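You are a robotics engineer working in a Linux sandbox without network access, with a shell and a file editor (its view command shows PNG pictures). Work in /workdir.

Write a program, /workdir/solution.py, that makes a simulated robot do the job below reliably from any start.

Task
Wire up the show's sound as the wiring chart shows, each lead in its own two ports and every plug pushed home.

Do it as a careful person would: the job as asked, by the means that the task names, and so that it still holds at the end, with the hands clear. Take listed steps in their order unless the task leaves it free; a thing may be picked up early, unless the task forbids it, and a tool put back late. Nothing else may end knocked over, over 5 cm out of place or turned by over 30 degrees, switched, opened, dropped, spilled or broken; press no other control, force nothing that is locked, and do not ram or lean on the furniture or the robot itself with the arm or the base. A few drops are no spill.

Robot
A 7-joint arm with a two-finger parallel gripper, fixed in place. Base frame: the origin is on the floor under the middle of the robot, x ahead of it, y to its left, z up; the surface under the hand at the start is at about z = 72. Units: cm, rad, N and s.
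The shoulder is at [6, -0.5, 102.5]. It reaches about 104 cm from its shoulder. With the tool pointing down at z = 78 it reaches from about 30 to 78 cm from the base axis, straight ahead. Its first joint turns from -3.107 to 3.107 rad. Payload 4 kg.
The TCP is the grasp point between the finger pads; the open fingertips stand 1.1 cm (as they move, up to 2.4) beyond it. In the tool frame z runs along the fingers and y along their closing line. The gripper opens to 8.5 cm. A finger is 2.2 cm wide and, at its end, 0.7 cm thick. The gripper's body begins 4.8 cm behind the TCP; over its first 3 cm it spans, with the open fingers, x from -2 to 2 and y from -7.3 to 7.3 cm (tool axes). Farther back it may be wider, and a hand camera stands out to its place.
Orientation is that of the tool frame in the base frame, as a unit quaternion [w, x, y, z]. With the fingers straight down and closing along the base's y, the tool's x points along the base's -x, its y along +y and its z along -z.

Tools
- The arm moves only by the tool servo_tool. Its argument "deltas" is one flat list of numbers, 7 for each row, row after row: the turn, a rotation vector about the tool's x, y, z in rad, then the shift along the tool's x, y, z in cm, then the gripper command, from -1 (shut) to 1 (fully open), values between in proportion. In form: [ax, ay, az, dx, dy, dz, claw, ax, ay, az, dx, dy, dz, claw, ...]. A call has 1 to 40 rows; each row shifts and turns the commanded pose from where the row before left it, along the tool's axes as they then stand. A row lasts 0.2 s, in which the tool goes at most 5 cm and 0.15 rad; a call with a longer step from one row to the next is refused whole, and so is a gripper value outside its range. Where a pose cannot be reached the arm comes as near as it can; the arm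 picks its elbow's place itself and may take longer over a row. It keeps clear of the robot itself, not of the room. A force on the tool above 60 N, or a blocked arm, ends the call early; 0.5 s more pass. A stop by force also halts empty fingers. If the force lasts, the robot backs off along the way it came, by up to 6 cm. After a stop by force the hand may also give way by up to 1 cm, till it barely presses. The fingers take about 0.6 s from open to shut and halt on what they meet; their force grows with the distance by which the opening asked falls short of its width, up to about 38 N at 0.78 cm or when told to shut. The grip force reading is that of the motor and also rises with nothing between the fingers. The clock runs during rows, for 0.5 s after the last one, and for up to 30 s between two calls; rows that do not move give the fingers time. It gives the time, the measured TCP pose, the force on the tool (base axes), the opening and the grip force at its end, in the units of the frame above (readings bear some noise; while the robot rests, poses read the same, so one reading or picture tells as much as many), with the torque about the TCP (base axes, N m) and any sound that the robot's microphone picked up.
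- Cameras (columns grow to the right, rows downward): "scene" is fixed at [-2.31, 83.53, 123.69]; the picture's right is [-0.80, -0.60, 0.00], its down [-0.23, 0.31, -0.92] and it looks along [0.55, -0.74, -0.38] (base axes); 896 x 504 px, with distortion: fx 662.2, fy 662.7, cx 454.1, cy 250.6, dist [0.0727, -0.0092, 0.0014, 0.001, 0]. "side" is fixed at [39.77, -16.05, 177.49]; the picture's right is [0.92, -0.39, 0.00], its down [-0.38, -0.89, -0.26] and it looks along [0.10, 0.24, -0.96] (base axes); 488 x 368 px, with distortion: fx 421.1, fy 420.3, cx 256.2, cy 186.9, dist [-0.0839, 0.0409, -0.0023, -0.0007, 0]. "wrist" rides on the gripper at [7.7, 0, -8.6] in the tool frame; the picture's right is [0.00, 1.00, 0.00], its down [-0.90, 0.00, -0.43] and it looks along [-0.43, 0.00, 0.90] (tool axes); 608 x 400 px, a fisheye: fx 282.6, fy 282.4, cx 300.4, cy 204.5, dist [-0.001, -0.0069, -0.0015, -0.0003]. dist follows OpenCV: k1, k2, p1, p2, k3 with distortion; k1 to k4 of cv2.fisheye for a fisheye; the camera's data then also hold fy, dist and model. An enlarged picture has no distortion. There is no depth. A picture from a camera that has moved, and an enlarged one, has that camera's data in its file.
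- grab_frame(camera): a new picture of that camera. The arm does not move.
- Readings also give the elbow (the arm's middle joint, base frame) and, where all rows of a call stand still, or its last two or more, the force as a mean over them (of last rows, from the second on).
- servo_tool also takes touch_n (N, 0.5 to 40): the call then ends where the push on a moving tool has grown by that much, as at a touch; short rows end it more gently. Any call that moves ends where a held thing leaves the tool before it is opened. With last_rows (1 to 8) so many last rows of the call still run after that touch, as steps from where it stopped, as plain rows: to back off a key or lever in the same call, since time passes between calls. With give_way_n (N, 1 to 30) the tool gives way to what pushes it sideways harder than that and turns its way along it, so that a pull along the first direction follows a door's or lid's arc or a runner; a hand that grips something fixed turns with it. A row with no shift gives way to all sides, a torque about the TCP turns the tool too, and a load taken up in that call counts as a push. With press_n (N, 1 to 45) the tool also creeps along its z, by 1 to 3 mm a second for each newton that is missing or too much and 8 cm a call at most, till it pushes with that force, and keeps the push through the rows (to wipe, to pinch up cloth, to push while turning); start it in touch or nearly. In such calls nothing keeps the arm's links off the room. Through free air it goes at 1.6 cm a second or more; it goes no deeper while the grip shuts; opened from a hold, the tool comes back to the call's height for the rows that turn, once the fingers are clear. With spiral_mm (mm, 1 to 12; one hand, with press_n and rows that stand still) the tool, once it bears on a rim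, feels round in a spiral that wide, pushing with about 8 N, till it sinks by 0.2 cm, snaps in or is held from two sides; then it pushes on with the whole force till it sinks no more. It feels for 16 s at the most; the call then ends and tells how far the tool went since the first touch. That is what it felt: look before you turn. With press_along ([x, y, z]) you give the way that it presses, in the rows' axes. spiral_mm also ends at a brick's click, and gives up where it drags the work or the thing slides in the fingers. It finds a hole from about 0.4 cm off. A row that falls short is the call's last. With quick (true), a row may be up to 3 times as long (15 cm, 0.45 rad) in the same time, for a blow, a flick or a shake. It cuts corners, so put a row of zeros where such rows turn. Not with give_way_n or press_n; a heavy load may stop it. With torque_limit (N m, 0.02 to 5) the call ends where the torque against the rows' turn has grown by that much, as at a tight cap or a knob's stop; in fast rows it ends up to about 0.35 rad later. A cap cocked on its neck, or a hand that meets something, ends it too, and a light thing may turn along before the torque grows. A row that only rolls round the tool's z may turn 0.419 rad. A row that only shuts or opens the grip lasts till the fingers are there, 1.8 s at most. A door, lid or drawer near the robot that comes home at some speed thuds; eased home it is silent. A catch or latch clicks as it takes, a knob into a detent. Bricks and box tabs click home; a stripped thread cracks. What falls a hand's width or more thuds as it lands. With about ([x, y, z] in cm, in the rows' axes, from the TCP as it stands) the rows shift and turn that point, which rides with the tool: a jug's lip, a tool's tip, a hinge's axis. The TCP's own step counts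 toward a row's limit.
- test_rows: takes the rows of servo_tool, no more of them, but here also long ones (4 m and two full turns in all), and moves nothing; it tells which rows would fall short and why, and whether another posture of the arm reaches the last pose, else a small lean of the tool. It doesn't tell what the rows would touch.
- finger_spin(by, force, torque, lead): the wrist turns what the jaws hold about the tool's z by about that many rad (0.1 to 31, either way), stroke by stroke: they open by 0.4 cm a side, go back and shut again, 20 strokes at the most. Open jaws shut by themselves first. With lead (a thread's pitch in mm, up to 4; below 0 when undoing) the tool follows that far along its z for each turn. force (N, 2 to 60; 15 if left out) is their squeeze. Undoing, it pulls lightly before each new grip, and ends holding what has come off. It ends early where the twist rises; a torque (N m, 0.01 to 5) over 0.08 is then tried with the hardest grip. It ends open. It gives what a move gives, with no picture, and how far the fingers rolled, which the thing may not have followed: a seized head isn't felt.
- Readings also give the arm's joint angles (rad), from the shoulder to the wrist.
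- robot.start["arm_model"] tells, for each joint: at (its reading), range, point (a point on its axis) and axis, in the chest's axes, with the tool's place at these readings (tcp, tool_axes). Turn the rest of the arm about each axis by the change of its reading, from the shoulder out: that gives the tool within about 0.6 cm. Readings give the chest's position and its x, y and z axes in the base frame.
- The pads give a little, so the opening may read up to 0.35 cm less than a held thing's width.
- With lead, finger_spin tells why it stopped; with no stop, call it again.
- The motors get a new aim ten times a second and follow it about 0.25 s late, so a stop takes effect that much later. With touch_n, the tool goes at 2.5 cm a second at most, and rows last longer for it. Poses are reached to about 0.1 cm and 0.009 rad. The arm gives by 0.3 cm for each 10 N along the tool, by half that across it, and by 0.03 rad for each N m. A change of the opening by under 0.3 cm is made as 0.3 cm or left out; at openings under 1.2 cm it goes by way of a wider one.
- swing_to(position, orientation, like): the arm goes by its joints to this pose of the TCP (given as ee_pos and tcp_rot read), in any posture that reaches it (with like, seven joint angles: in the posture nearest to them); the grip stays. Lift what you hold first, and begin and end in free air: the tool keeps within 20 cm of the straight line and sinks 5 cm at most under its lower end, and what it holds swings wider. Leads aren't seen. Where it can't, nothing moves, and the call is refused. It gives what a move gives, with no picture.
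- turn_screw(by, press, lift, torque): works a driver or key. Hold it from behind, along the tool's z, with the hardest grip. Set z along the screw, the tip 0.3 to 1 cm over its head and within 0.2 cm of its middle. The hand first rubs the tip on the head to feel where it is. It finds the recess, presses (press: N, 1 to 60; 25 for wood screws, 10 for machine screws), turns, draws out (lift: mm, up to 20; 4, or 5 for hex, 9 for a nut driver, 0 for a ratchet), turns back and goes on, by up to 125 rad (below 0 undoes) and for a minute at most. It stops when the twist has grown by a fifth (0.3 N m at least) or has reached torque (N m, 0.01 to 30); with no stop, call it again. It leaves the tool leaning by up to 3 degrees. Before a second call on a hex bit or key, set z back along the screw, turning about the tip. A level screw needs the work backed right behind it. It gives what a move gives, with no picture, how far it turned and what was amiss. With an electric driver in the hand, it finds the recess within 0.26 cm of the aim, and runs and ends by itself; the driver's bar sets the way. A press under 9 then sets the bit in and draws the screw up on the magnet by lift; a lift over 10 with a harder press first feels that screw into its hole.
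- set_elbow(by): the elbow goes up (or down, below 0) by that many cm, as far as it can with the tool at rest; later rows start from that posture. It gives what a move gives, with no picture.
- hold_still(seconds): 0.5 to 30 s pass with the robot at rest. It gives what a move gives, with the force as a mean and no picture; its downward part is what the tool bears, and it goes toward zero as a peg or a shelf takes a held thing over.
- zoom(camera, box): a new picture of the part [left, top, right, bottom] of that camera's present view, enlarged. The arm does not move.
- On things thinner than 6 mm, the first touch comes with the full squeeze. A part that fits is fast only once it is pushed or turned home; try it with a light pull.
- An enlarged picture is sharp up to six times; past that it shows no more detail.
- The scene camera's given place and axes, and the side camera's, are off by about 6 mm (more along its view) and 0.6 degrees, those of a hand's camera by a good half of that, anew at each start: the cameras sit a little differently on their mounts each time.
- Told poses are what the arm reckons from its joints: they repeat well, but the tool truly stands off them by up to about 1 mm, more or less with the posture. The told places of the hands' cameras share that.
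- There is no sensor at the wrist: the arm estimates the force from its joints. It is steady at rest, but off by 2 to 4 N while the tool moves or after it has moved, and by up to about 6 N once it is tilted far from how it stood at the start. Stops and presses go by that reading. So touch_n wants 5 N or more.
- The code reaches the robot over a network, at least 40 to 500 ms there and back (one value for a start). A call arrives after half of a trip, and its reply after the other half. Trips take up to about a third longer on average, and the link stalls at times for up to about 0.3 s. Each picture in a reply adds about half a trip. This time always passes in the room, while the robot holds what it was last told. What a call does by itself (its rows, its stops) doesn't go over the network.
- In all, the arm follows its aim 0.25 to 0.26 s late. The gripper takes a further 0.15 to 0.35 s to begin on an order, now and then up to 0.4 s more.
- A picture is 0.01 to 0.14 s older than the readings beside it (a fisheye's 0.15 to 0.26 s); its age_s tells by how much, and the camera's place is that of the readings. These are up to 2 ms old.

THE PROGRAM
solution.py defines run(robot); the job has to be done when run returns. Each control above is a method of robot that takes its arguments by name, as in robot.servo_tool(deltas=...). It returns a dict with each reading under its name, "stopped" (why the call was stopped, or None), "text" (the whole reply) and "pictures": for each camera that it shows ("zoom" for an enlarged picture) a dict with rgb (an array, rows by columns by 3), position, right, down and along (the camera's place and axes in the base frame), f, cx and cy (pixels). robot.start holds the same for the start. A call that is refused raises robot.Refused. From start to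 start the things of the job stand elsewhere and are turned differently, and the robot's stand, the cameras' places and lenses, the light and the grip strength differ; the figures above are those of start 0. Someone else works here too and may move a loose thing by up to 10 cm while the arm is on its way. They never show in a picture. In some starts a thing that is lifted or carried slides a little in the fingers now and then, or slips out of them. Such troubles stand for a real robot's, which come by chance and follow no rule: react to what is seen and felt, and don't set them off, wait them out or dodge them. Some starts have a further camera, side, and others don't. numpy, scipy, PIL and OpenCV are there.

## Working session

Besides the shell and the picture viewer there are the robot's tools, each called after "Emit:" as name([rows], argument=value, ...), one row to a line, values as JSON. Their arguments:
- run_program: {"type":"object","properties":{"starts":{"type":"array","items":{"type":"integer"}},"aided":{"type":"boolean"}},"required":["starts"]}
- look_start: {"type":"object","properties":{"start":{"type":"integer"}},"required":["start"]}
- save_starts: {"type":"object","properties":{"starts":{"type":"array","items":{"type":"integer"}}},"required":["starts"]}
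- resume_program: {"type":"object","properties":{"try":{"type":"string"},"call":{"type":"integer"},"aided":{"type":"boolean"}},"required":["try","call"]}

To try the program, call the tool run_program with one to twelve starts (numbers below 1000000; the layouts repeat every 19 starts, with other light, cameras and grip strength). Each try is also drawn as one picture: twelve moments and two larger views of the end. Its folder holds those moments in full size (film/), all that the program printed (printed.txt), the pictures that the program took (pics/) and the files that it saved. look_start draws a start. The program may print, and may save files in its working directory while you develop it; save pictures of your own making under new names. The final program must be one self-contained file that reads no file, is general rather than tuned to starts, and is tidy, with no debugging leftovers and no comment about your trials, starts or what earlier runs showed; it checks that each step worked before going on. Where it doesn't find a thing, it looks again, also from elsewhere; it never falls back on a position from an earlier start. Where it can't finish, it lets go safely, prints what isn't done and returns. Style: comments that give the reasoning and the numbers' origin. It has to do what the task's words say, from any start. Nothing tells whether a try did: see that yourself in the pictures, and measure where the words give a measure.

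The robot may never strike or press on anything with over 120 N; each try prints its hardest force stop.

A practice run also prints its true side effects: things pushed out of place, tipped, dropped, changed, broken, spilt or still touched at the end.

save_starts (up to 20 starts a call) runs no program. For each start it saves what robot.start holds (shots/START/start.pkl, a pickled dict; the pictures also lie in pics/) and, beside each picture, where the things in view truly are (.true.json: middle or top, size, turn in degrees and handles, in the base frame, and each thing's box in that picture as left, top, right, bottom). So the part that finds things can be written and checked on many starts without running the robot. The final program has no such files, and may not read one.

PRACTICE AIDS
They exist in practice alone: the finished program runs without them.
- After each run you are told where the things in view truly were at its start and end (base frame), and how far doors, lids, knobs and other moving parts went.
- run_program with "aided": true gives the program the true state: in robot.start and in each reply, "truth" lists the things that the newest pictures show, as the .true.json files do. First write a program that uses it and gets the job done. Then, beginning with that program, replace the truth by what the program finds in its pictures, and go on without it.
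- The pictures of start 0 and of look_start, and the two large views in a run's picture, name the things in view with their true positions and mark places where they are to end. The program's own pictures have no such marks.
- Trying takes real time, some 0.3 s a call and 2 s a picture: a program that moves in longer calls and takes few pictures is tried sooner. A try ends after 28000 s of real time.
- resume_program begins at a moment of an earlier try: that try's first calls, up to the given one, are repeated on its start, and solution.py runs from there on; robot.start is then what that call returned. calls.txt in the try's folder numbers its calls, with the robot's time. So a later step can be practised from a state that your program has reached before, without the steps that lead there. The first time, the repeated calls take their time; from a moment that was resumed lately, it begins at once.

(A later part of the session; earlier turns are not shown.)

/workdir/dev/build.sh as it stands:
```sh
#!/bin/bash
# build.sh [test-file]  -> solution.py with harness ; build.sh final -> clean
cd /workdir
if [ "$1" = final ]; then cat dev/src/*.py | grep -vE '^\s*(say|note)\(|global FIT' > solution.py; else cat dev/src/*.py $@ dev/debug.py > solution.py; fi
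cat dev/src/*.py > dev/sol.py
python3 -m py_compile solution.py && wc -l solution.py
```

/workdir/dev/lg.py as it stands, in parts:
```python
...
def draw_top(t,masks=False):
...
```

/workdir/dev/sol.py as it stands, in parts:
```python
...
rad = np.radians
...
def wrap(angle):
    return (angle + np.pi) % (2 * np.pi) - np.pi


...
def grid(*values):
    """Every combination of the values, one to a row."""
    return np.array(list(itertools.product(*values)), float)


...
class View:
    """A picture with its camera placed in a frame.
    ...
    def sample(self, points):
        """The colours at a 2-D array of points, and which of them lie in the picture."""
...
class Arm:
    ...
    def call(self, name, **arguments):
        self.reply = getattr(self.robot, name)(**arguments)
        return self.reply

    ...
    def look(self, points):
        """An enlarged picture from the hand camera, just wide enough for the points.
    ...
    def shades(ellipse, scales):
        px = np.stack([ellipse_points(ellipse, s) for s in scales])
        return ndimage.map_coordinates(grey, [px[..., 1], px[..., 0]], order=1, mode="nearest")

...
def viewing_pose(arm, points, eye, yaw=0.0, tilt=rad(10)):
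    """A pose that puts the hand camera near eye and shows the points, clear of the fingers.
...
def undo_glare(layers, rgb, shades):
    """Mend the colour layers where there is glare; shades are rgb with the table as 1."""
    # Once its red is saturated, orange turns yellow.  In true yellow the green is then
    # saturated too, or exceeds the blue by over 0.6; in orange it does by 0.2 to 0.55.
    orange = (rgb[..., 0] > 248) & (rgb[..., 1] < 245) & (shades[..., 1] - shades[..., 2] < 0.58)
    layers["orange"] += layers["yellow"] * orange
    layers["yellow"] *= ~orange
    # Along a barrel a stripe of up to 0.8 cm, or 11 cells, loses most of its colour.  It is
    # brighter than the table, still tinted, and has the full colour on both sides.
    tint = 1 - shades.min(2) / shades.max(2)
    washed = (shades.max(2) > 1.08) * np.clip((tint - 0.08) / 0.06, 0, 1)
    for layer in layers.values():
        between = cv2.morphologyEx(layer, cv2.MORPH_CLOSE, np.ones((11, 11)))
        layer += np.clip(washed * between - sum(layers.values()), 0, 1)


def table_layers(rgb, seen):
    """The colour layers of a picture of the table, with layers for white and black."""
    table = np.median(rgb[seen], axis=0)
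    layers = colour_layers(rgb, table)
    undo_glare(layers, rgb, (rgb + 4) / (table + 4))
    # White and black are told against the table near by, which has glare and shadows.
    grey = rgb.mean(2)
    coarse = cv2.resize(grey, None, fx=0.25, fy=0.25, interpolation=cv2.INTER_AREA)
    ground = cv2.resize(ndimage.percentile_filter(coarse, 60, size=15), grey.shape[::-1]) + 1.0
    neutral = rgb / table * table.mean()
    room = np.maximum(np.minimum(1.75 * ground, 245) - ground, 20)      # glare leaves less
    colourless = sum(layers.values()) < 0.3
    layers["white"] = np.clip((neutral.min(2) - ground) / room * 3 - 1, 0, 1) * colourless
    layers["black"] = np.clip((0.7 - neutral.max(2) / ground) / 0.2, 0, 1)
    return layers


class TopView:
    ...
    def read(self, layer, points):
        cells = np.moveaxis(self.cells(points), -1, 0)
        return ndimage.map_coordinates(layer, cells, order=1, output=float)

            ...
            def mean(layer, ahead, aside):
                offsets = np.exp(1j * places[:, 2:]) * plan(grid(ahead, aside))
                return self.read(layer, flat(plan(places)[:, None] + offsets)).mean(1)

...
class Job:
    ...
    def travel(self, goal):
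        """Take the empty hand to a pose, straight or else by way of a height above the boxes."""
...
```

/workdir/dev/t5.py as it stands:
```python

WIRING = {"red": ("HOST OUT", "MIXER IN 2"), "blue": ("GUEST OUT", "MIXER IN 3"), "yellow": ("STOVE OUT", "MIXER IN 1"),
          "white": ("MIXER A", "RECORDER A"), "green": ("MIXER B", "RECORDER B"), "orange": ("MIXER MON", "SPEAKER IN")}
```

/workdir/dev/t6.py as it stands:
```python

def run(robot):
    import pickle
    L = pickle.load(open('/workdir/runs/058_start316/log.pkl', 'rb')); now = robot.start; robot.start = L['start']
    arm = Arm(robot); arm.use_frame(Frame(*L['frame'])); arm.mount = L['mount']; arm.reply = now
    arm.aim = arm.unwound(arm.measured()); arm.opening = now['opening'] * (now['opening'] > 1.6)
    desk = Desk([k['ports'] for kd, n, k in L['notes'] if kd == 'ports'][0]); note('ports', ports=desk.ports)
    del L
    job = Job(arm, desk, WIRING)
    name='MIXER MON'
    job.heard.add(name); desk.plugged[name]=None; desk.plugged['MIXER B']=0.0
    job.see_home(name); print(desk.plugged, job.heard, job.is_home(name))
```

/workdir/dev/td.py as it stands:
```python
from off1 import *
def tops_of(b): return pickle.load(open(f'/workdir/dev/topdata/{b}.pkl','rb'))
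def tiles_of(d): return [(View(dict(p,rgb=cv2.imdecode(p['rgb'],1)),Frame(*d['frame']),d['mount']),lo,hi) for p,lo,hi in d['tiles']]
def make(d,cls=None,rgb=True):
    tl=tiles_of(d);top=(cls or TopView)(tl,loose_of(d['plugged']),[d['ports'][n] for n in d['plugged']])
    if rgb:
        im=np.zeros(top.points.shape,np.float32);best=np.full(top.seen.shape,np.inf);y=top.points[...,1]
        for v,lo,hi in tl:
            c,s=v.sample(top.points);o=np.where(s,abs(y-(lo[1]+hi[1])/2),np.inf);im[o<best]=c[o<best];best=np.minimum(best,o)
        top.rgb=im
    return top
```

View /workdir/dev/chk/ov.png

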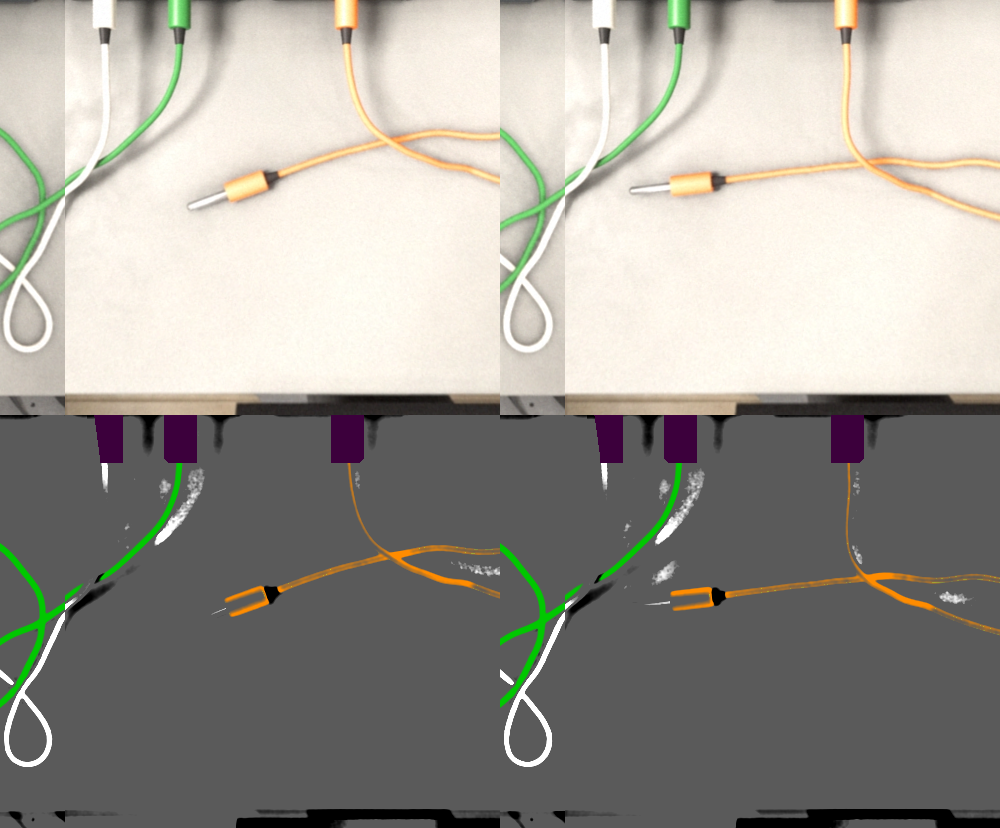

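```bash
cd /workdir; cat dev/probe.sh dev/resume.sh; grep -n "def viewing_pose" -A32 dev/src/b_survey.py; ls runs | tail -8; ls runs/064_start417; df -h /workdir | tail -1
```

```text
#!/bin/bash
# probe.sh LOGRUN  < body : harness with arm, desk, job ready
cd /workdir
cat > dev/t6.py <<F

def run(robot):
    import pickle
    L = pickle.load(open('/workdir/runs/$1/log.pkl', 'rb')); now = robot.start; robot.start = L['start']
    arm = Arm(robot); arm.use_frame(Frame(*L['frame'])); arm.mount = L['mount']; arm.reply = now
    arm.aim = arm.unwound(arm.measured()); arm.opening = now['opening'] * (now['opening'] > 1.6)
    desk = Desk([k['ports'] for kd, n, k in L['notes'] if kd == 'ports'][0]); note('ports', ports=desk.ports)
    del L
    job = Job(arm, desk, WIRING)
F
sed 's/^/    /' >> dev/t6.py
dev/build.sh dev/t5.py dev/t6.py
#!/bin/bash
# resume.sh RUN CALL STEPS : build a solution.py that goes on with the job from that call
cd /workdir
cat > dev/t6.py <<F

def run(robot):
    import pickle
    L = pickle.load(open('/workdir/runs/$1/log.pkl', 'rb')); now = robot.start; robot.start = L['start']
    arm = Arm(robot); arm.use_frame(Frame(*L['frame'])); arm.mount = L['mount']; arm.reply = now
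    arm.aim = arm.unwound(arm.measured()); arm.opening = now['opening'] * (now['opening'] > 0.3)
    desk = Desk([k['ports'] for kd, n, k in L['notes'] if kd == 'ports'][0]); note('ports', ports=desk.ports)
    for kd, n, k in L['notes']:
        if kd == 'seat' and n <= $2: desk.plugged[k['name']] = 0.0
    global STEPS; STEPS = $3
    job = Job(arm, desk, WIRING); job.troubles = ${4:-0}; job.work(); print(job.undone())
F
dev/build.sh dev/t5.py dev/t6.py
186:def viewing_pose(arm, points, eye, yaw=0.0, tilt=rad(10)):
187-    """A pose that puts the hand camera near eye and shows the points, clear of the fingers.
188-
189-    yaw and tilt are wishes; an easy reach and a full view weigh more.
190-    """
191-    offsets = grid((0, -4, 4, 8), (0, -6, 6, -14, 14), (0, 3, 7), rad(np.arange(-165, 166, 15)),
192-                   rad([-15, 0, 10, 20]), rad([-30, -15, 0, 15, 30]))
193-    poses = offsets + np.r_[eye, yaw, 0, 0]
194-    poses[:, :3] -= tool_axes(poses) @ arm.camera_in_tool()[0]
195-    px = arm.pixels_from(poses, np.asarray(points, float))
196-    # The fingers begin at row 232 of the picture; its corners are dark.
197-    outside = np.maximum(np.abs(px - [304, 118]) - [220, 112], 0).sum(-1).max(-1)
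198-    strain = arm.strain(poses)
199-    cost = (outside / 10 + 4 * strain + 100 * (strain > 0.8)
200-            + np.linalg.norm(offsets[:, :3], axis=1) / 6 + np.abs(offsets[:, 3])
201-            + 2 * np.abs(poses[:, 4] - tilt) + 2 * np.abs(poses[:, 5]))
202-    return arm.unwound(poses[cost.argmin()])
203-
204-
205-def go_high(arm, pose):
206-    """Go to a pose well above the boxes, and arrive with the elbow up."""
207-    if not (arm.can(pose) and arm.move(pose, rest=STILL) and arm.is_plain()):
208-        arm.swing(pose)
209-        arm.move(pose, rest=STILL)
210-
211-
212-def front_patch(y, half_width):
213-    """The corners of a piece of the box fronts, from the table to above the ports."""
214-    return grid([0], (y - half_width, y + half_width), (0, 8))
215-
216-
217-def find_row(arm):
218-    """Look for the row of ports and set the arm's frame on it; gives the survey so far."""
063_start414
063_start415
063_start416
063_start417
063_start418
064_start401
064_start404
064_start417
calls.txt
debug.txt
film
film.png
log.pkl
pics
printed.txt
solution.py
/dev/vda        252G   29G   53G  36% /
```

```bash
cd /workdir; sed -n 70,80p runs/064_start417/debug.txt | cut -c1-170; sed -n 68,80p runs/064_start417/calls.txt | cut -c1-100; dev/probe.sh 064_start417 <<'E'
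pts = grid((-26, -4), (-36, -14), [0])
line = np.array([[(x, y, 0.0) for x in (-20.5, -19.5, -8.5)] for y in (-36, -30, -24, -18, -14)])
for eye, yaw in (((-14,-31,38),0), ((-14,-20,38),0), ((-14,-8,38),0), ((-14,5,38),0), ((-14,-45,38),0), ((-26,-25,38),0), ((-32,-25,30),0), ((-5,-25,38),0), ((-14,-25,38),90), ((-14,-25,38),-90), ((-14,-25,38),160), ((-14,-25,22),0), ((-14,-25,50),0), ((-14,-8,25),0)):
    pose = viewing_pose(arm, pts, eye, rad(yaw))
    try: job.travel(pose)
    except Exception as e: say('FAIL', eye, e); continue
    v = arm.look(pts); w = robot.grab_frame(camera='wrist')['pictures']['wrist']
    w = View(w, arm.frame, arm.mount)
    c, s = v.sample(line); c2, _ = w.sample(line)
    say('EXPO', eye, yaw, v.position.round(), np.degrees(wrap(pose[3:])).round(), 'zoom', np.median(c.mean(2), 1).round(), 'full', np.median(c2.mean(2), 1).round(), 'mean', w.rgb.mean())
E
```

```text
  #84 servo t=102/100 [-15.77  17.52   1.95] [-103.   17.   -0.] F[0. 1. 1.] o=2.25 q=[-0.4  1.4  0.4  0.4 -0.3  1.7 -2.8] {'touch_n': 12} 
  #85 servo t=104/102 [-15.77  17.51   0.39] [-103.   17.   -0.] F[1. 1. 2.] o=2.25 q=[-0.4  1.4  0.4  0.4 -0.3  1.7 -2.8] {'touch_n': 12} 
  #86 servo t=105/102 [-15.76  17.52   0.4 ] [-103.   17.   -0.] F[1. 1. 2.] o=1.95 q=[-0.4  1.4  0.4  0.4 -0.3  1.7 -2.8]  
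  #87 servo t=106/103 [-15.76  17.52   0.4 ] [-103.   17.   -0.] F[1. 1. 2.] o=1.65 q=[-0.4  1.4  0.4  0.4 -0.3  1.7 -2.8]  
  #88 servo t=108/104 [-15.76  17.52   0.4 ] [-103.   17.   -0.] F[1. 1. 2.] o=1.35 q=[-0.4  1.4  0.4  0.4 -0.3  1.7 -2.8]  
  #89 servo t=109/105 [-15.76  17.52   0.4 ] [-103.   17.   -0.] F[1. 1. 2.] o=1.35 q=[-0.4  1.4  0.4  0.4 -0.3  1.7 -2.8]  
FEEL 1.3 1.35 0.0
  #90 servo t=110/106 [-15.76  17.51   0.4 ] [-103.   17.    0.] F[1. 1. 2.] o=1.20 q=[-0.4  1.4  0.4  0.4 -0.3  1.7 -2.8]  
  #92 servo t=116/119 [-4.89 36.09  4.02] [ 0. 17. 30.] F[ 0. -0. -1.] o=1.20 q=[-0.4  1.1  0.   1.   0.1  0.4 -1.2]  
  #93 servo t=118/121 [-4.86 36.1   3.83] [ 0. 17. 30.] F[-0.  0. -2.] o=1.20 q=[-0.4  1.1  0.   1.   0.1  0.4 -1.2]  
  #94 zoom
68 78.6 s servo_tool
69 80.1 s servo_tool
70 80.2 s zoom
71 80.6 s test_rows
72 83.2 s servo_tool
73 83.4 s zoom
74 83.8 s test_rows
75 86.7 s servo_tool
76 88.1 s servo_tool
77 88.3 s zoom
78 89.3 s test_rows
79 93.4 s servo_tool
80 94.8 s servo_tool
2101 solution.py
```

Emit:
resume_program(try="064_start417", call=76)

```text
start 417: the program ran to its end; ended at 101 s after 70 calls; force stops 0; side effects: none; picture: runs/065_start417/film.png
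truly, at the start (base frame, cm): red lead middle [75.6, -32.5, 72.3]; red plug middle [61.3, -27.4, 72.6], turned 18.0 degrees; red plug middle [60.5, -31.1, 72.6], turned 60.0 degrees; blue lead middle [61.2, -22.3, 72.3]; blue plug middle [47.0, -27.5, 72.6], turned 108.0 degrees; blue plug middle [48.7, -30.9, 72.6], turned 64.0 degrees; yellow lead middle [73.0, -40.3, 72.3]; yellow plug middle [58.9, -36.2, 72.6], turned -105.0 degrees; yellow plug middle [57.7, -39.8, 72.6], turned 60.0 degrees; white lead middle [29.1, -20.2, 72.3]; white plug middle [44.9, -18.4, 72.7], turned 73.0 degrees; white plug middle [44.9, -22.1, 72.7], turned -84.0 degrees; green lead middle [20.6, -39.3, 72.3]; green plug middle [36.5, -38.8, 72.7], turned 68.0 degrees; green plug middle [36.2, -42.5, 72.7], turned -89.0 degrees; orange lead middle [19.9, -28.3, 72.3]
truly, at the end (base frame, cm): red lead middle [75.6, -32.5, 72.3]; red plug middle [61.3, -27.4, 72.6], turned 18.0 degrees; red plug middle [60.5, -31.1, 72.6], turned 60.0 degrees; blue lead middle [61.2, -22.3, 72.3]; blue plug middle [47.0, -27.5, 72.6], turned 108.0 degrees; blue plug middle [48.7, -30.9, 72.6], turned 64.0 degrees; yellow lead middle [73.0, -40.3, 72.3]; yellow plug middle [58.9, -36.2, 72.6], turned -105.0 degrees; yellow plug middle [57.7, -39.8, 72.6], turned 60.0 degrees; white lead middle [29.1, -20.2, 72.3]; white plug middle [44.9, -18.4, 72.7], turned 73.0 degrees; white plug middle [44.9, -22.1, 72.7], turned -84.0 degrees; green lead middle [20.6, -39.3, 72.3]; green plug middle [36.5, -38.8, 72.7], turned 68.0 degrees; green plug middle [36.2, -42.5, 72.7], turned -89.0 degrees; orange lead middle [19.9, -28.3, 72.3]
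```

```bash
cd /workdir; grep -E "EXPO|FAIL|Trace" runs/065_start417/debug.txt; ls runs/065_start417/pics | head -40
```

```text
FAIL (-14, -31, 38) 1.004705882352941 is not a number from -1 to 1
FAIL (-14, -20, 38) 1.004705882352941 is not a number from -1 to 1
FAIL (-14, -8, 38) 1.004705882352941 is not a number from -1 to 1
FAIL (-14, 5, 38) 1.004705882352941 is not a number from -1 to 1
FAIL (-14, -45, 38) 1.004705882352941 is not a number from -1 to 1
FAIL (-26, -25, 38) 1.004705882352941 is not a number from -1 to 1
FAIL (-32, -25, 30) 1.004705882352941 is not a number from -1 to 1
FAIL (-5, -25, 38) 1.004705882352941 is not a number from -1 to 1
FAIL (-14, -25, 38) 1.004705882352941 is not a number from -1 to 1
FAIL (-14, -25, 38) 1.004705882352941 is not a number from -1 to 1
FAIL (-14, -25, 38) 1.004705882352941 is not a number from -1 to 1
FAIL (-14, -25, 22) 1.004705882352941 is not a number from -1 to 1
FAIL (-14, -25, 50) 1.004705882352941 is not a number from -1 to 1
FAIL (-14, -8, 25) 1.004705882352941 is not a number from -1 to 1ls: cannot access 'runs/065_start417/pics': No such file or directory
```

```bash
cd /workdir; sed -i "s/arm.opening = now\['opening'\] \*/arm.opening = min(now['opening'], 8.5) */" dev/probe.sh dev/resume.sh dev/t6.py; dev/build.sh dev/t5.py dev/t6.py
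```

```text
2101 solution.py
```

Emit:
resume_program(try="064_start417", call=76)

```text
start 417: the program ran to its end; ended at 146 s after 56 calls; force stops 0; side effects: none; picture: runs/066_start417/film.png
truly, at the start (base frame, cm): red lead middle [75.6, -32.5, 72.3]; red plug middle [61.3, -27.4, 72.6], turned 18.0 degrees; red plug middle [60.5, -31.1, 72.6], turned 60.0 degrees; blue lead middle [61.2, -22.3, 72.3]; blue plug middle [47.0, -27.5, 72.6], turned 108.0 degrees; blue plug middle [48.7, -30.9, 72.6], turned 64.0 degrees; yellow lead middle [73.0, -40.3, 72.3]; yellow plug middle [58.9, -36.2, 72.6], turned -105.0 degrees; yellow plug middle [57.7, -39.8, 72.6], turned 60.0 degrees; white lead middle [29.1, -20.2, 72.3]; white plug middle [44.9, -18.4, 72.7], turned 73.0 degrees; white plug middle [44.9, -22.1, 72.7], turned -84.0 degrees; green lead middle [20.6, -39.3, 72.3]; green plug middle [36.5, -38.8, 72.7], turned 68.0 degrees; green plug middle [36.2, -42.5, 72.7], turned -89.0 degrees; orange lead middle [19.9, -28.3, 72.3]
truly, at the end (base frame, cm): red lead middle [75.6, -32.5, 72.3]; red plug middle [61.3, -27.4, 72.6], turned 18.0 degrees; red plug middle [60.5, -31.1, 72.6], turned 60.0 degrees; blue lead middle [61.2, -22.3, 72.3]; blue plug middle [47.0, -27.5, 72.6], turned 108.0 degrees; blue plug middle [48.7, -30.9, 72.6], turned 64.0 degrees; yellow lead middle [73.0, -40.3, 72.3]; yellow plug middle [58.9, -36.2, 72.6], turned -105.0 degrees; yellow plug middle [57.7, -39.8, 72.6], turned 60.0 degrees; white lead middle [29.1, -20.2, 72.3]; white plug middle [44.9, -18.4, 72.7], turned 73.0 degrees; white plug middle [44.9, -22.1, 72.7], turned -84.0 degrees; green lead middle [20.6,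 -39.3, 72.3]; green plug middle [36.5, -38.8, 72.7], turned 68.0 degrees; green plug middle [36.2, -42.5, 72.7], turned -89.0 degrees; orange lead middle [19.9, -28.3, 72.3]
```

```bash
cd /workdir; grep -E "EXPO|FAIL|Trace" runs/066_start417/debug.txt; ls runs/066_start417/pics | head -60
```

```text
EXPO (-14, -31, 38) 0 [-14. -31.  38.] [0. 0. 0.] zoom [196. 194. 192. 193. 188.] full [249. 245. 244. 242. 244.] mean 143.01
EXPO (-14, -20, 38) 0 [-14. -20.  38.] [ 0. 10.  0.] zoom [177. 183. 186. 181. 179.] full [207. 215. 221. 217. 212.] mean 126.34
EXPO (-14, -8, 38) 0 [-14.  -8.  38.] [ 0. 10.  0.] zoom [149. 141. 140. 155. 158.] full [206. 197. 197. 215. 219.] mean 125.0
EXPO (-14, 5, 38) 0 [-14.   5.  38.] [  0.  10. -15.] zoom [184. 175. 168. 156. 151.] full [237. 226. 217. 201. 189.] mean 123.57
EXPO (-14, -45, 38) 0 [-14. -45.  38.] [0. 0. 0.] zoom [200. 204. 214. 202. 191.] full [245. 246. 250. 250. 242.] mean 137.91
EXPO (-26, -25, 38) 0 [-26. -25.  38.] [-30.  20.   0.] zoom [211. 208. 194. 199. 197.] full [226. 225. 221. 216. 208.] mean 126.81
EXPO (-32, -25, 30) 0 [-24. -19.  33.] [-15.  20.   0.] zoom [212. 208. 195. 201. 197.] full [246. 243. 239. 231. 232.] mean 141.4
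EXPO (-5, -25, 38) 0 [ -5. -25.  38.] [0. 0. 0.] zoom [170. 174. 169. 167. 164.] full [254. 253. 252. 252. 252.] mean 153.45
EXPO (-14, -25, 38) 90 [-14. -25.  38.] [90. 10.  0.] zoom [197. 193. 187. 184. 185.] full [200. 198. 195. 192. 195.] mean 132.03
EXPO (-14, -25, 38) -90 [-14. -25.  38.] [-75.  10.   0.] zoom [164. 186. 190. 189. 188.] full [188. 213. 220. 214. 209.] mean 128.64
EXPO (-14, -25, 38) 160 [-14. -25.  38.] [115.  10.   0.] zoom [190. 189. 186. 178. 181.] full [250. 250. 245. 241. 244.] mean 158.36
EXPO (-14, -25, 22) 0 [-10. -25.  29.] [0. 0. 0.] zoom [178. 179. 189. 186. 185.] full [211. 226. 232. 236. 227.] mean 143.19
EXPO (-14, -25, 50) 0 [-14. -25.  50.] [ 0. 10.  0.] zoom [191. 191. 184. 183. 175.] full [242. 242. 236. 234. 228.] mean 135.11
EXPO (-14, -8, 25) 0 [-14.  -8.  25.] [-15.  10. -15.] zoom [193. 181. 155. 125. 144.] full [220. 206. 176. 153. 166.] mean 134.77
093_zoom.json
093_zoom.png
094_wrist.json
094_wrist.png
098_zoom.json
098_zoom.png
099_wrist.json
099_wrist.png
102_zoom.json
102_zoom.png
103_wrist.json
103_wrist.png
107_zoom.json
107_zoom.png
108_wrist.json
108_wrist.png
111_zoom.json
111_zoom.png
112_wrist.json
112_wrist.png
116_zoom.json
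116_zoom.png
117_wrist.json
117_wrist.png
121_zoom.json
121_zoom.png
122_wrist.json
122_wrist.png
125_zoom.json
125_zoom.png
126_wrist.json
126_wrist.png
130_zoom.json
130_zoom.png
131_wrist.json
131_wrist.png
134_zoom.json
134_zoom.png
136_wrist.json
136_wrist.png
140_zoom.json
140_zoom.png
141_wrist.json
141_wrist.png
144_zoom.json
144_zoom.png
145_wrist.json
145_wrist.png
149_zoom.json
149_zoom.png
150_wrist.json
150_wrist.png
153_zoom.json
153_zoom.png
154_wrist.json
154_wrist.png
```

```bash
cd /workdir; ls runs/064_start417/pics | sed -n 1,200p | grep png | tr '\n' ' ' | cut -c1-900; cd dev; cat > ov3.py <<'E'
from td import *
T=tops_of('064_start417')
d=T[0]
ims=[cv2.imdecode(p['rgb'],1)[...,::-1] for p,_,_ in d['tiles']]
ims+=[cv2.imread('/workdir/runs/066_start417/pics/%s.png'%n) for n in ('093_zoom','094_wrist','102_zoom')]
d=T[1]
for i in ims: print(i.shape,i.mean().round(),np.median(i),np.percentile(i.mean(2),[90,99]))
ims=[cv2.resize(i,(500,int(500*i.shape[0]/i.shape[1]))) for i in ims]
H=max(i.shape[0] for i in ims)
ims=[np.pad(i,((0,H-i.shape[0]),(0,0),(0,0))) for i in ims]
cv2.imwrite('chk/ov.png',np.vstack([np.hstack(ims[:3]),np.hstack(ims[3:])]))
E
python3 ov3.py
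```

```text
000_scene.png 000_side.png 000_wrist.png 004_zoom.png 007_zoom.png 011_zoom.png 014_zoom.png 020_zoom.png 024_zoom.png 027_zoom.png 031_zoom.png 034_zoom.png 038_zoom.png 042_zoom.png 047_zoom.png 048_zoom.png 049_zoom.png 050_zoom.png 051_zoom.png 052_zoom.png 053_zoom.png 054_zoom.png 055_zoom.png 056_zoom.png 057_zoom.png 058_zoom.png 059_zoom.png 064_zoom.png 065_zoom.png 066_zoom.png 067_zoom.png 068_zoom.png 069_zoom.png 070_zoom.png 071_zoom.png 072_zoom.png 073_zoom.png 074_zoom.png 075_zoom.png 076_zoom.png 081_zoom.png 084_zoom.png 089_zoom.png 095_zoom.png 1005_zoom.png 1009_zoom.png 1013_zoom.png 1022_zoom.png 1028_zoom.png 1032_zoom.png 1045_zoom.png 1051_zoom.png 1054_zoom.png 1058_zoom.png 1061_zoom.png 1064_zoom.png 1078_zoom.png 1081_zoom.png 1085_zoom.png 1099_zoom.png 1105_zoom.png 1109_zoom.png 111_zoom.png 1122_zoom.png 1125_zoom.png 1128_zoom.png 1144_zoom.png 1147_
(608, 608, 3) 111.0 113.0 [149.66666667 177.        ]
(608, 608, 3) 164.0 174.0 [213.33333333 253.33333333]
(608, 608, 3) 215.0 252.0 [255. 255.]
(608, 608, 3) 181.0 185.0 [196.66666667 252.33333333]
(400, 608, 3) 143.0 141.0 [243.66666667 254.66666667]
(608, 608, 3) 145.0 149.0 [161.33333333 209.79      ]
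```

View /workdir/dev/chk/ov.png

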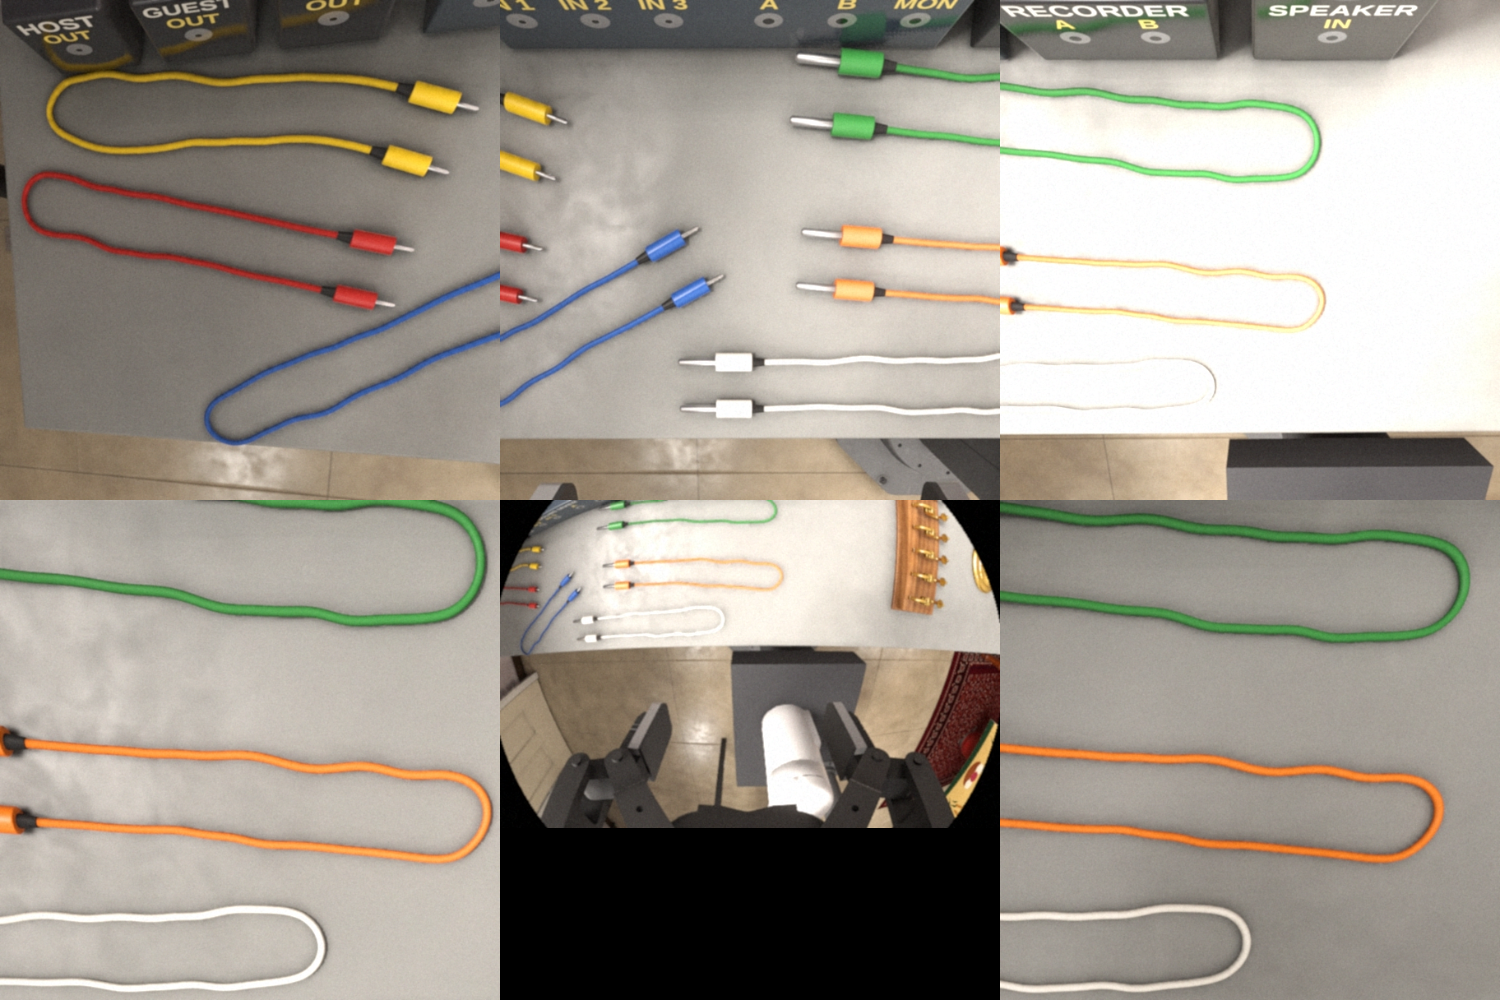

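```bash
cd /workdir/dev; cat > ov4.py <<'E'
from td import *
import os,collections
rows=[];ims=[]
for f in sorted(os.listdir('topdata')):
    T=tops_of(f[:-4]);a=[];b=[]
    for d in T:
        for v,lo,hi in tiles_of(d):
            pts=np.dstack(np.meshgrid(np.linspace(lo[0]+1,hi[0]-1,30),np.linspace(lo[1],hi[1],30),[0.]))if 0 else grid(np.linspace(lo[0]+1,hi[0]-1,30),np.linspace(lo[1],hi[1],30),[0])[None]
            c,s=v.sample(pts);m=np.percentile(c[s].max(1),[50,80])
            (a if len(d['tiles'])>1 else b).append(m[1])
            if len(d['tiles'])==1 and m[1]>228: rows.append((f[:-4],d['call'],lo.round(),hi.round(),m.round(),v.rgb.shape)); ims.append(cv2.resize(v.rgb,(250,250))[...,::-1])
    a=np.array(a);b=np.array(b)
    if len(a) and len(b): print(f[:-4],len(a),'scan>200/215/230',(a>200).sum(),(a>215).sum(),(a>230).sum(),'close',len(b),(b>200).sum(),(b>215).sum(),(b>230).sum())
for r in rows:print(*r)
ims=ims[:24]
while len(ims)%6:ims.append(ims[0]*0)
cv2.imwrite('chk/ov.png',np.vstack([np.hstack(ims[i:i+6]) for i in range(0,len(ims),6)]))
E
time python3 ov4.py; python3 -c "
import cv2
for n in (4,7,47,48,53,95):
    i=cv2.imread('/workdir/runs/064_start417/pics/%03d_zoom.png'%n);print(i.shape)"
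```

```text
028_start24 48 scan>200/215/230 0 0 0 close 13 0 0 0
028_start26 139 scan>200/215/230 0 0 0 close 15 0 0 0
028_start27 45 scan>200/215/230 4 0 0 close 12 0 0 0
028_start31 48 scan>200/215/230 25 17 15 close 13 6 1 0
028_start33 86 scan>200/215/230 2 0 0 close 21 0 0 0
028_start34 66 scan>200/215/230 2 0 0 close 14 0 0 0
028_start35 45 scan>200/215/230 15 4 0 close 13 1 0 0
028_start38 51 scan>200/215/230 0 0 0 close 12 0 0 0
028_start39 134 scan>200/215/230 0 0 0 close 12 0 0 0
028_start45 136 scan>200/215/230 1 0 0 close 13 0 0 0
031_start41 54 scan>200/215/230 5 0 0 close 15 0 0 0
031_start44 93 scan>200/215/230 39 29 9 close 14 3 1 0
031_start48 42 scan>200/215/230 0 0 0 close 12 0 0 0
031_start52 79 scan>200/215/230 37 26 19 close 16 8 4 1
031_start53 77 scan>200/215/230 39 32 9 close 12 6 2 0
031_start56 69 scan>200/215/230 15 0 0 close 16 0 0 0
031_start58 48 scan>200/215/230 8 0 0 close 13 0 0 0
031_start64 70 scan>200/215/230 27 8 1 close 18 2 0 0
033_start133 53 scan>200/215/230 2 0 0 close 14 0 0 0
033_start135 48 scan>200/215/230 0 0 0 close 14 0 0 0
033_start137 112 scan>200/215/230 53 36 8 close 16 6 3 0
033_start138 42 scan>200/215/230 12 1 0 close 12 1 0 0
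033_start141 57 scan>200/215/230 2 1 0 close 14 0 0 0
033_start142 45 scan>200/215/230 0 0 0 close 12 0 0 0
033_start144 54 scan>200/215/230 10 0 0 close 14 0 0 0
033_start145 77 scan>200/215/230 36 18 5 close 13 6 2 0
033_start146 45 scan>200/215/230 2 0 0 close 12 0 0 0
033_start149 48 scan>200/215/230 6 1 0 close 13 0 0 0
033_start150 42 scan>200/215/230 0 0 0 close 13 0 0 0
033_start151 65 scan>200/215/230 30 22 6 close 13 2 1 0
042_start212 51 scan>200/215/230 3 0 0 close 14 0 0 0
042_start213 74 scan>200/215/230 32 24 17 close 14 0 0 0
052_start213 6 scan>200/215/230 2 0 0 close 1 1 1 0
053_start229 71 scan>200/215/230 0 0 0 close 14 0 0 0
053_start230 51 scan>200/215/230 1 0 0 close 13 0 0 0
053_start231 59 scan>200/215/230 7 0 0 close 15 0 0 0
053_start232 56 scan>200/215/230 25 20 15 close 16 7 3 0
053_start233 42 scan>200/215/230 0 0 0 close 12 0 0 0
053_start234 50 scan>200/215/230 2 0 0 close 13 0 0 0
053_start235 75 scan>200/215/230 3 0 0 close 17 0 0 0
053_start236 75 scan>200/215/230 23 5 0 close 18 0 0 0
053_start237 53 scan>200/215/230 4 0 0 close 13 0 0 0
053_start240 42 scan>200/215/230 0 0 0 close 12 0 0 0
062_start400 71 scan>200/215/230 19 10 2 close 14 0 0 0
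062_start403 45 scan>200/215/230 11 1 1 close 14 0 0 0
062_start406 54 scan>200/215/230 29 15 2 close 15 3 0 0
064_start401 60 scan>200/215/230 30 23 14 close 17 6 2 0
064_start404 71 scan>200/215/230 34 26 15 close 12 4 3 0
064_start417 200 scan>200/215/230 126 115 99 close 15 8 7 5
028_start31 407 [-28. -17.] [-16.  -5.] [224. 229.] (608, 608, 3)
031_start52 370 [-29. -31.] [-21. -19.] [230. 236.] (608, 608, 3)
064_start417 115 [-22. -16.] [-10.  -4.] [227. 240.] (608, 608, 3)
064_start417 488 [-15. -19.] [-3. -7.] [245. 254.] (608, 608, 3)
064_start417 667 [-27.  -9.] [-15.   3.] [231. 249.] (608, 608, 3)
064_start417 1361 [-19. -29.] [ -7. -17.] [254. 255.] (608, 608, 3)
064_start417 1461 [-19. -29.] [ -7. -17.] [243. 251.] (608, 608, 3)
(608, 608, 3)
(608, 608, 3)
(608, 608, 3)
(608, 608, 3)
(608, 608, 3)
(608, 608, 3)
real	0m46.336s
user	0m44.679s
sys	0m1.505s
```

View /workdir/dev/chk/ov.png

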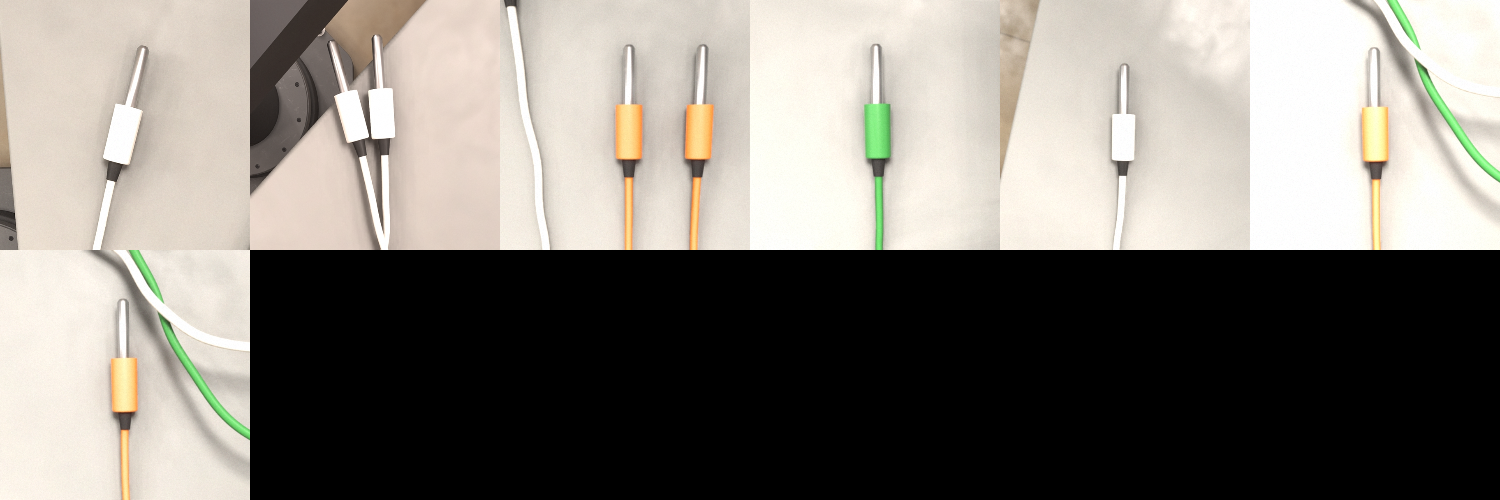

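```bash
cd /workdir; dev/probe.sh 064_start417 <<'E'
line = np.array([[(x, y, 0.0) for x in (-20.5, -19.5, -8.5)] for y in (-30, -27, -24, -21, -18)])
def z(tag, pts):
    v = arm.look(pts); c, s = v.sample(line)
    say('EXPO', tag, np.where(s[:, 0], c[:, 0].mean(1), 0).round(), 'mean', v.rgb.mean(), 'median', np.median(v.rgb))
big = grid((-29, 0.3), (-48, -14), [0]); small = grid((-26, -4), (-36, -14), [0]); tiny = grid((-24, -14), (-30, -20), [0])
z('big', big); z('big', big); z('big', big); z('small', small); z('small', small); z('big', big); z('tiny', tiny); z('tiny', tiny)
arm.call('hold_still', seconds=3); z('big after 3 s', big); arm.call('hold_still', seconds=3); z('small after 3 s', small)
z('dark', grid((2, 8), (-30, -20), [0])); z('small after dark', small); z('small', small)
w = View(robot.grab_frame(camera='wrist')['pictures']['wrist'], arm.frame, arm.mount); say('EXPO full', w.sample(line)[0][:, 0].mean(1).round()); z('big', big)
for y in (20, -25):
    job.travel(viewing_pose(arm, grid((-20, -8), (y - 6, y + 6), [0]), (-14, y, 27), rad(90)))
    for k in range(3): z(('close', y), grid((-21, -9), (y - 6, y + 6), [0]))
    arm.call('hold_still', seconds=3); z(('close after 3 s', y), grid((-21, -9), (y - 6, y + 6), [0]))
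    z(('wider', y), grid((-26, -4), (y - 11, y + 11), [0]))
E
```

```text
2105 solution.py
```

Emit:
resume_program(try="064_start417", call=76)

```text
start 417: the program ran to its end; ended at 118 s after 33 calls; force stops 0; side effects: none; picture: runs/067_start417/film.png
truly, at the start (base frame, cm): red lead middle [75.6, -32.5, 72.3]; red plug middle [61.3, -27.4, 72.6], turned 18.0 degrees; red plug middle [60.5, -31.1, 72.6], turned 60.0 degrees; blue lead middle [61.2, -22.3, 72.3]; blue plug middle [47.0, -27.5, 72.6], turned 108.0 degrees; blue plug middle [48.7, -30.9, 72.6], turned 64.0 degrees; yellow lead middle [73.0, -40.3, 72.3]; yellow plug middle [58.9, -36.2, 72.6], turned -105.0 degrees; yellow plug middle [57.7, -39.8, 72.6], turned 60.0 degrees; white lead middle [29.1, -20.2, 72.3]; white plug middle [44.9, -18.4, 72.7], turned 73.0 degrees; white plug middle [44.9, -22.1, 72.7], turned -84.0 degrees; green lead middle [20.6, -39.3, 72.3]; green plug middle [36.5, -38.8, 72.7], turned 68.0 degrees; green plug middle [36.2, -42.5, 72.7], turned -89.0 degrees; orange lead middle [19.9, -28.3, 72.3]
truly, at the end (base frame, cm): red lead middle [75.6, -32.5, 72.3]; red plug middle [61.3, -27.4, 72.6], turned 18.0 degrees; red plug middle [60.5, -31.1, 72.6], turned 60.0 degrees; blue lead middle [61.2, -22.3, 72.3]; blue plug middle [47.0, -27.5, 72.6], turned 108.0 degrees; blue plug middle [48.7, -30.9, 72.6], turned 64.0 degrees; yellow lead middle [73.0, -40.3, 72.3]; yellow plug middle [58.9, -36.2, 72.6], turned -105.0 degrees; yellow plug middle [57.7, -39.8, 72.6], turned 60.0 degrees; white lead middle [29.1, -20.2, 72.3]; white plug middle [44.9, -18.4, 72.7], turned 73.0 degrees; white plug middle [44.9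, -22.1, 72.7], turned -84.0 degrees; green lead middle [20.6, -39.3, 72.3]; green plug middle [36.5, -38.8, 72.7], turned 68.0 degrees; green plug middle [36.2, -42.5, 72.7], turned -89.0 degrees; orange lead middle [19.9, -28.3, 72.3]
```

```bash
cd /workdir; grep -E "EXPO|FAIL|Trace" runs/067_start417/debug.txt; cat runs/067_start417/pics/$(ls runs/067_start417/pics | grep json | head -1)
```

```text
EXPO big [191. 186. 161. 174. 183.] mean 153.77 median 177.0
EXPO big [196. 191. 165. 176. 185.] mean 156.92 median 180.0
EXPO big [192. 187. 161. 171. 178.] mean 153.15 median 176.0
EXPO small [204. 194. 171. 181. 188.] mean 187.75 median 192.0
EXPO small [197. 196. 172. 176. 188.] mean 184.9 median 189.0
EXPO big [199. 198. 164. 179. 188.] mean 158.71 median 182.0
EXPO tiny [  0. 177. 153. 164.   0.] mean 172.75 median 174.0
EXPO tiny [  0. 191. 169. 180.   0.] mean 188.13 median 190.0
EXPO big after 3 s [191. 189. 157. 170. 178.] mean 152.47 median 175.0
EXPO small after 3 s [205. 199. 176. 188. 190.] mean 191.88 median 196.0
EXPO dark [0. 0. 0. 0. 0.] mean 144.58 median 158.0
EXPO small after dark [213. 210. 183. 193. 198.] mean 199.05 median 204.0
EXPO small [196. 201. 178. 184. 190.] mean 188.9 median 193.0
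EXPO full [237. 224. 234. 219. 215.]
EXPO big [200. 194. 162. 179. 187.] mean 159.04 median 183.0
EXPO ('close', 20) [0. 0. 0. 0. 0.] mean 77.13 median 79.0
EXPO ('close', 20) [0. 0. 0. 0. 0.] mean 79.34 median 82.0
EXPO ('close', 20) [0. 0. 0. 0. 0.] mean 81.98 median 84.0
EXPO ('close after 3 s', 20) [0. 0. 0. 0. 0.] mean 74.76 median 77.0
EXPO ('wider', 20) [0. 0. 0. 0. 0.] mean 87.42 median 87.0
EXPO ('close', -25) [205. 204. 174. 193.   0.] mean 199.26 median 203.0
EXPO ('close', -25) [200. 196. 167. 181.   0.] mean 190.0 median 193.0
EXPO ('close', -25) [189. 186. 160. 177.   0.] mean 182.75 median 186.0
EXPO ('close after 3 s', -25) [223. 225. 187. 207.   0.] mean 213.02 median 218.0
EXPO ('wider', -25) [195. 190. 162. 179. 183.] mean 183.67 median 189.0
{"position": [13.7, -32.87, 109.98], "right": [-1.0, 0.0018, 0.0055], "down": [0.0039, 0.9032, 0.4293], "along": [-0.0042, 0.4293, -0.9031], "f": 530.1, "cx": 310.0, "cy": 535.3, "age_s": 0.228}
```

```bash
cd /workdir/dev; cp sol.py sol_old.py; python3 - <<'E'
p='src/d_leads.py';s=open(p).read()
old=s[s.index("    # Along a barrel a stripe"):s.index("def table_layers")]
new='''    # Along a barrel a stripe of up to 1 cm, or 15 cells, loses most of its colour.  It is
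    # brighter than the table or saturated, still tinted, and has colour on both sides.  The
    # white lead, where it is saturated, seems tinted only against the table.
    tint = np.minimum(*[1 - image.min(2) / image.max(2) for image in (shades, rgb + 4)])
    bright = (shades.max(2) > 1.08) | (rgb.max(2) > 248)
    washed = bright * np.clip((tint - 0.08) / 0.06, 0, 1)
    for layer in layers.values():
        between = cv2.morphologyEx(np.minimum(3 * layer, 1), cv2.MORPH_CLOSE, np.ones((15, 15)))
        layer += np.clip(washed * between - sum(layers.values()), 0, 1)


'''
open(p,'w').write(s.replace(old,new))
E
cat src/*.py > sol.py; cat > ov5.py <<'E'
from td import *
import sol_old
T=tops_of('064_start417')
scans=[d for d in T if len(d['tiles'])>1]
ims=[]
for d in [scans[i] for i in (0,2,23,25)]+[d for d in T if d['call']==1361]:
    t=make(d);im=np.vstack([draw_top(t),draw_top(t,True)])
    if im.shape[1]>800: im=im[:828,-520:-120]
    else: im=cv2.resize(im,(400,828))
    ims.append(im)
cv2.imwrite('chk/ov.png',np.hstack(ims))
E
python3 ov5.py; cat cmp.py
```

```text
import pickle,numpy as np
R=pickle.load(open('/workdir/dev/cmp.pkl','rb'));D=[];n=0
for run,c,nt,old,new in R:
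    for a in old:
        b=[b for b in new if b[0]==a[0] and np.linalg.norm(a[1]-b[1])<0.6]
        if not b: print('LOST',run[-13:],c,nt,a[0],a[1][:2].round(1),round(a[3],2))
        else: b=b[0];D.append((np.linalg.norm(a[1]-b[1]),abs((a[2]-b[2]+np.pi)%(2*np.pi)-np.pi),b[3]-a[3],a[3]))
    for b in new:
        if not [a for a in old if b[0]==a[0] and np.linalg.norm(a[1]-b[1])<0.6]: print('NEW',run[-13:],c,nt,b[0],b[1][:2].round(1),round(b[3],2))
D=np.array(D);print(len(R),len(D));print(np.percentile(D,[0,1,50,90,99,100],axis=0).round(3));print(D[D[:,2]>0.15].round(2)[:,2:].tolist())
```

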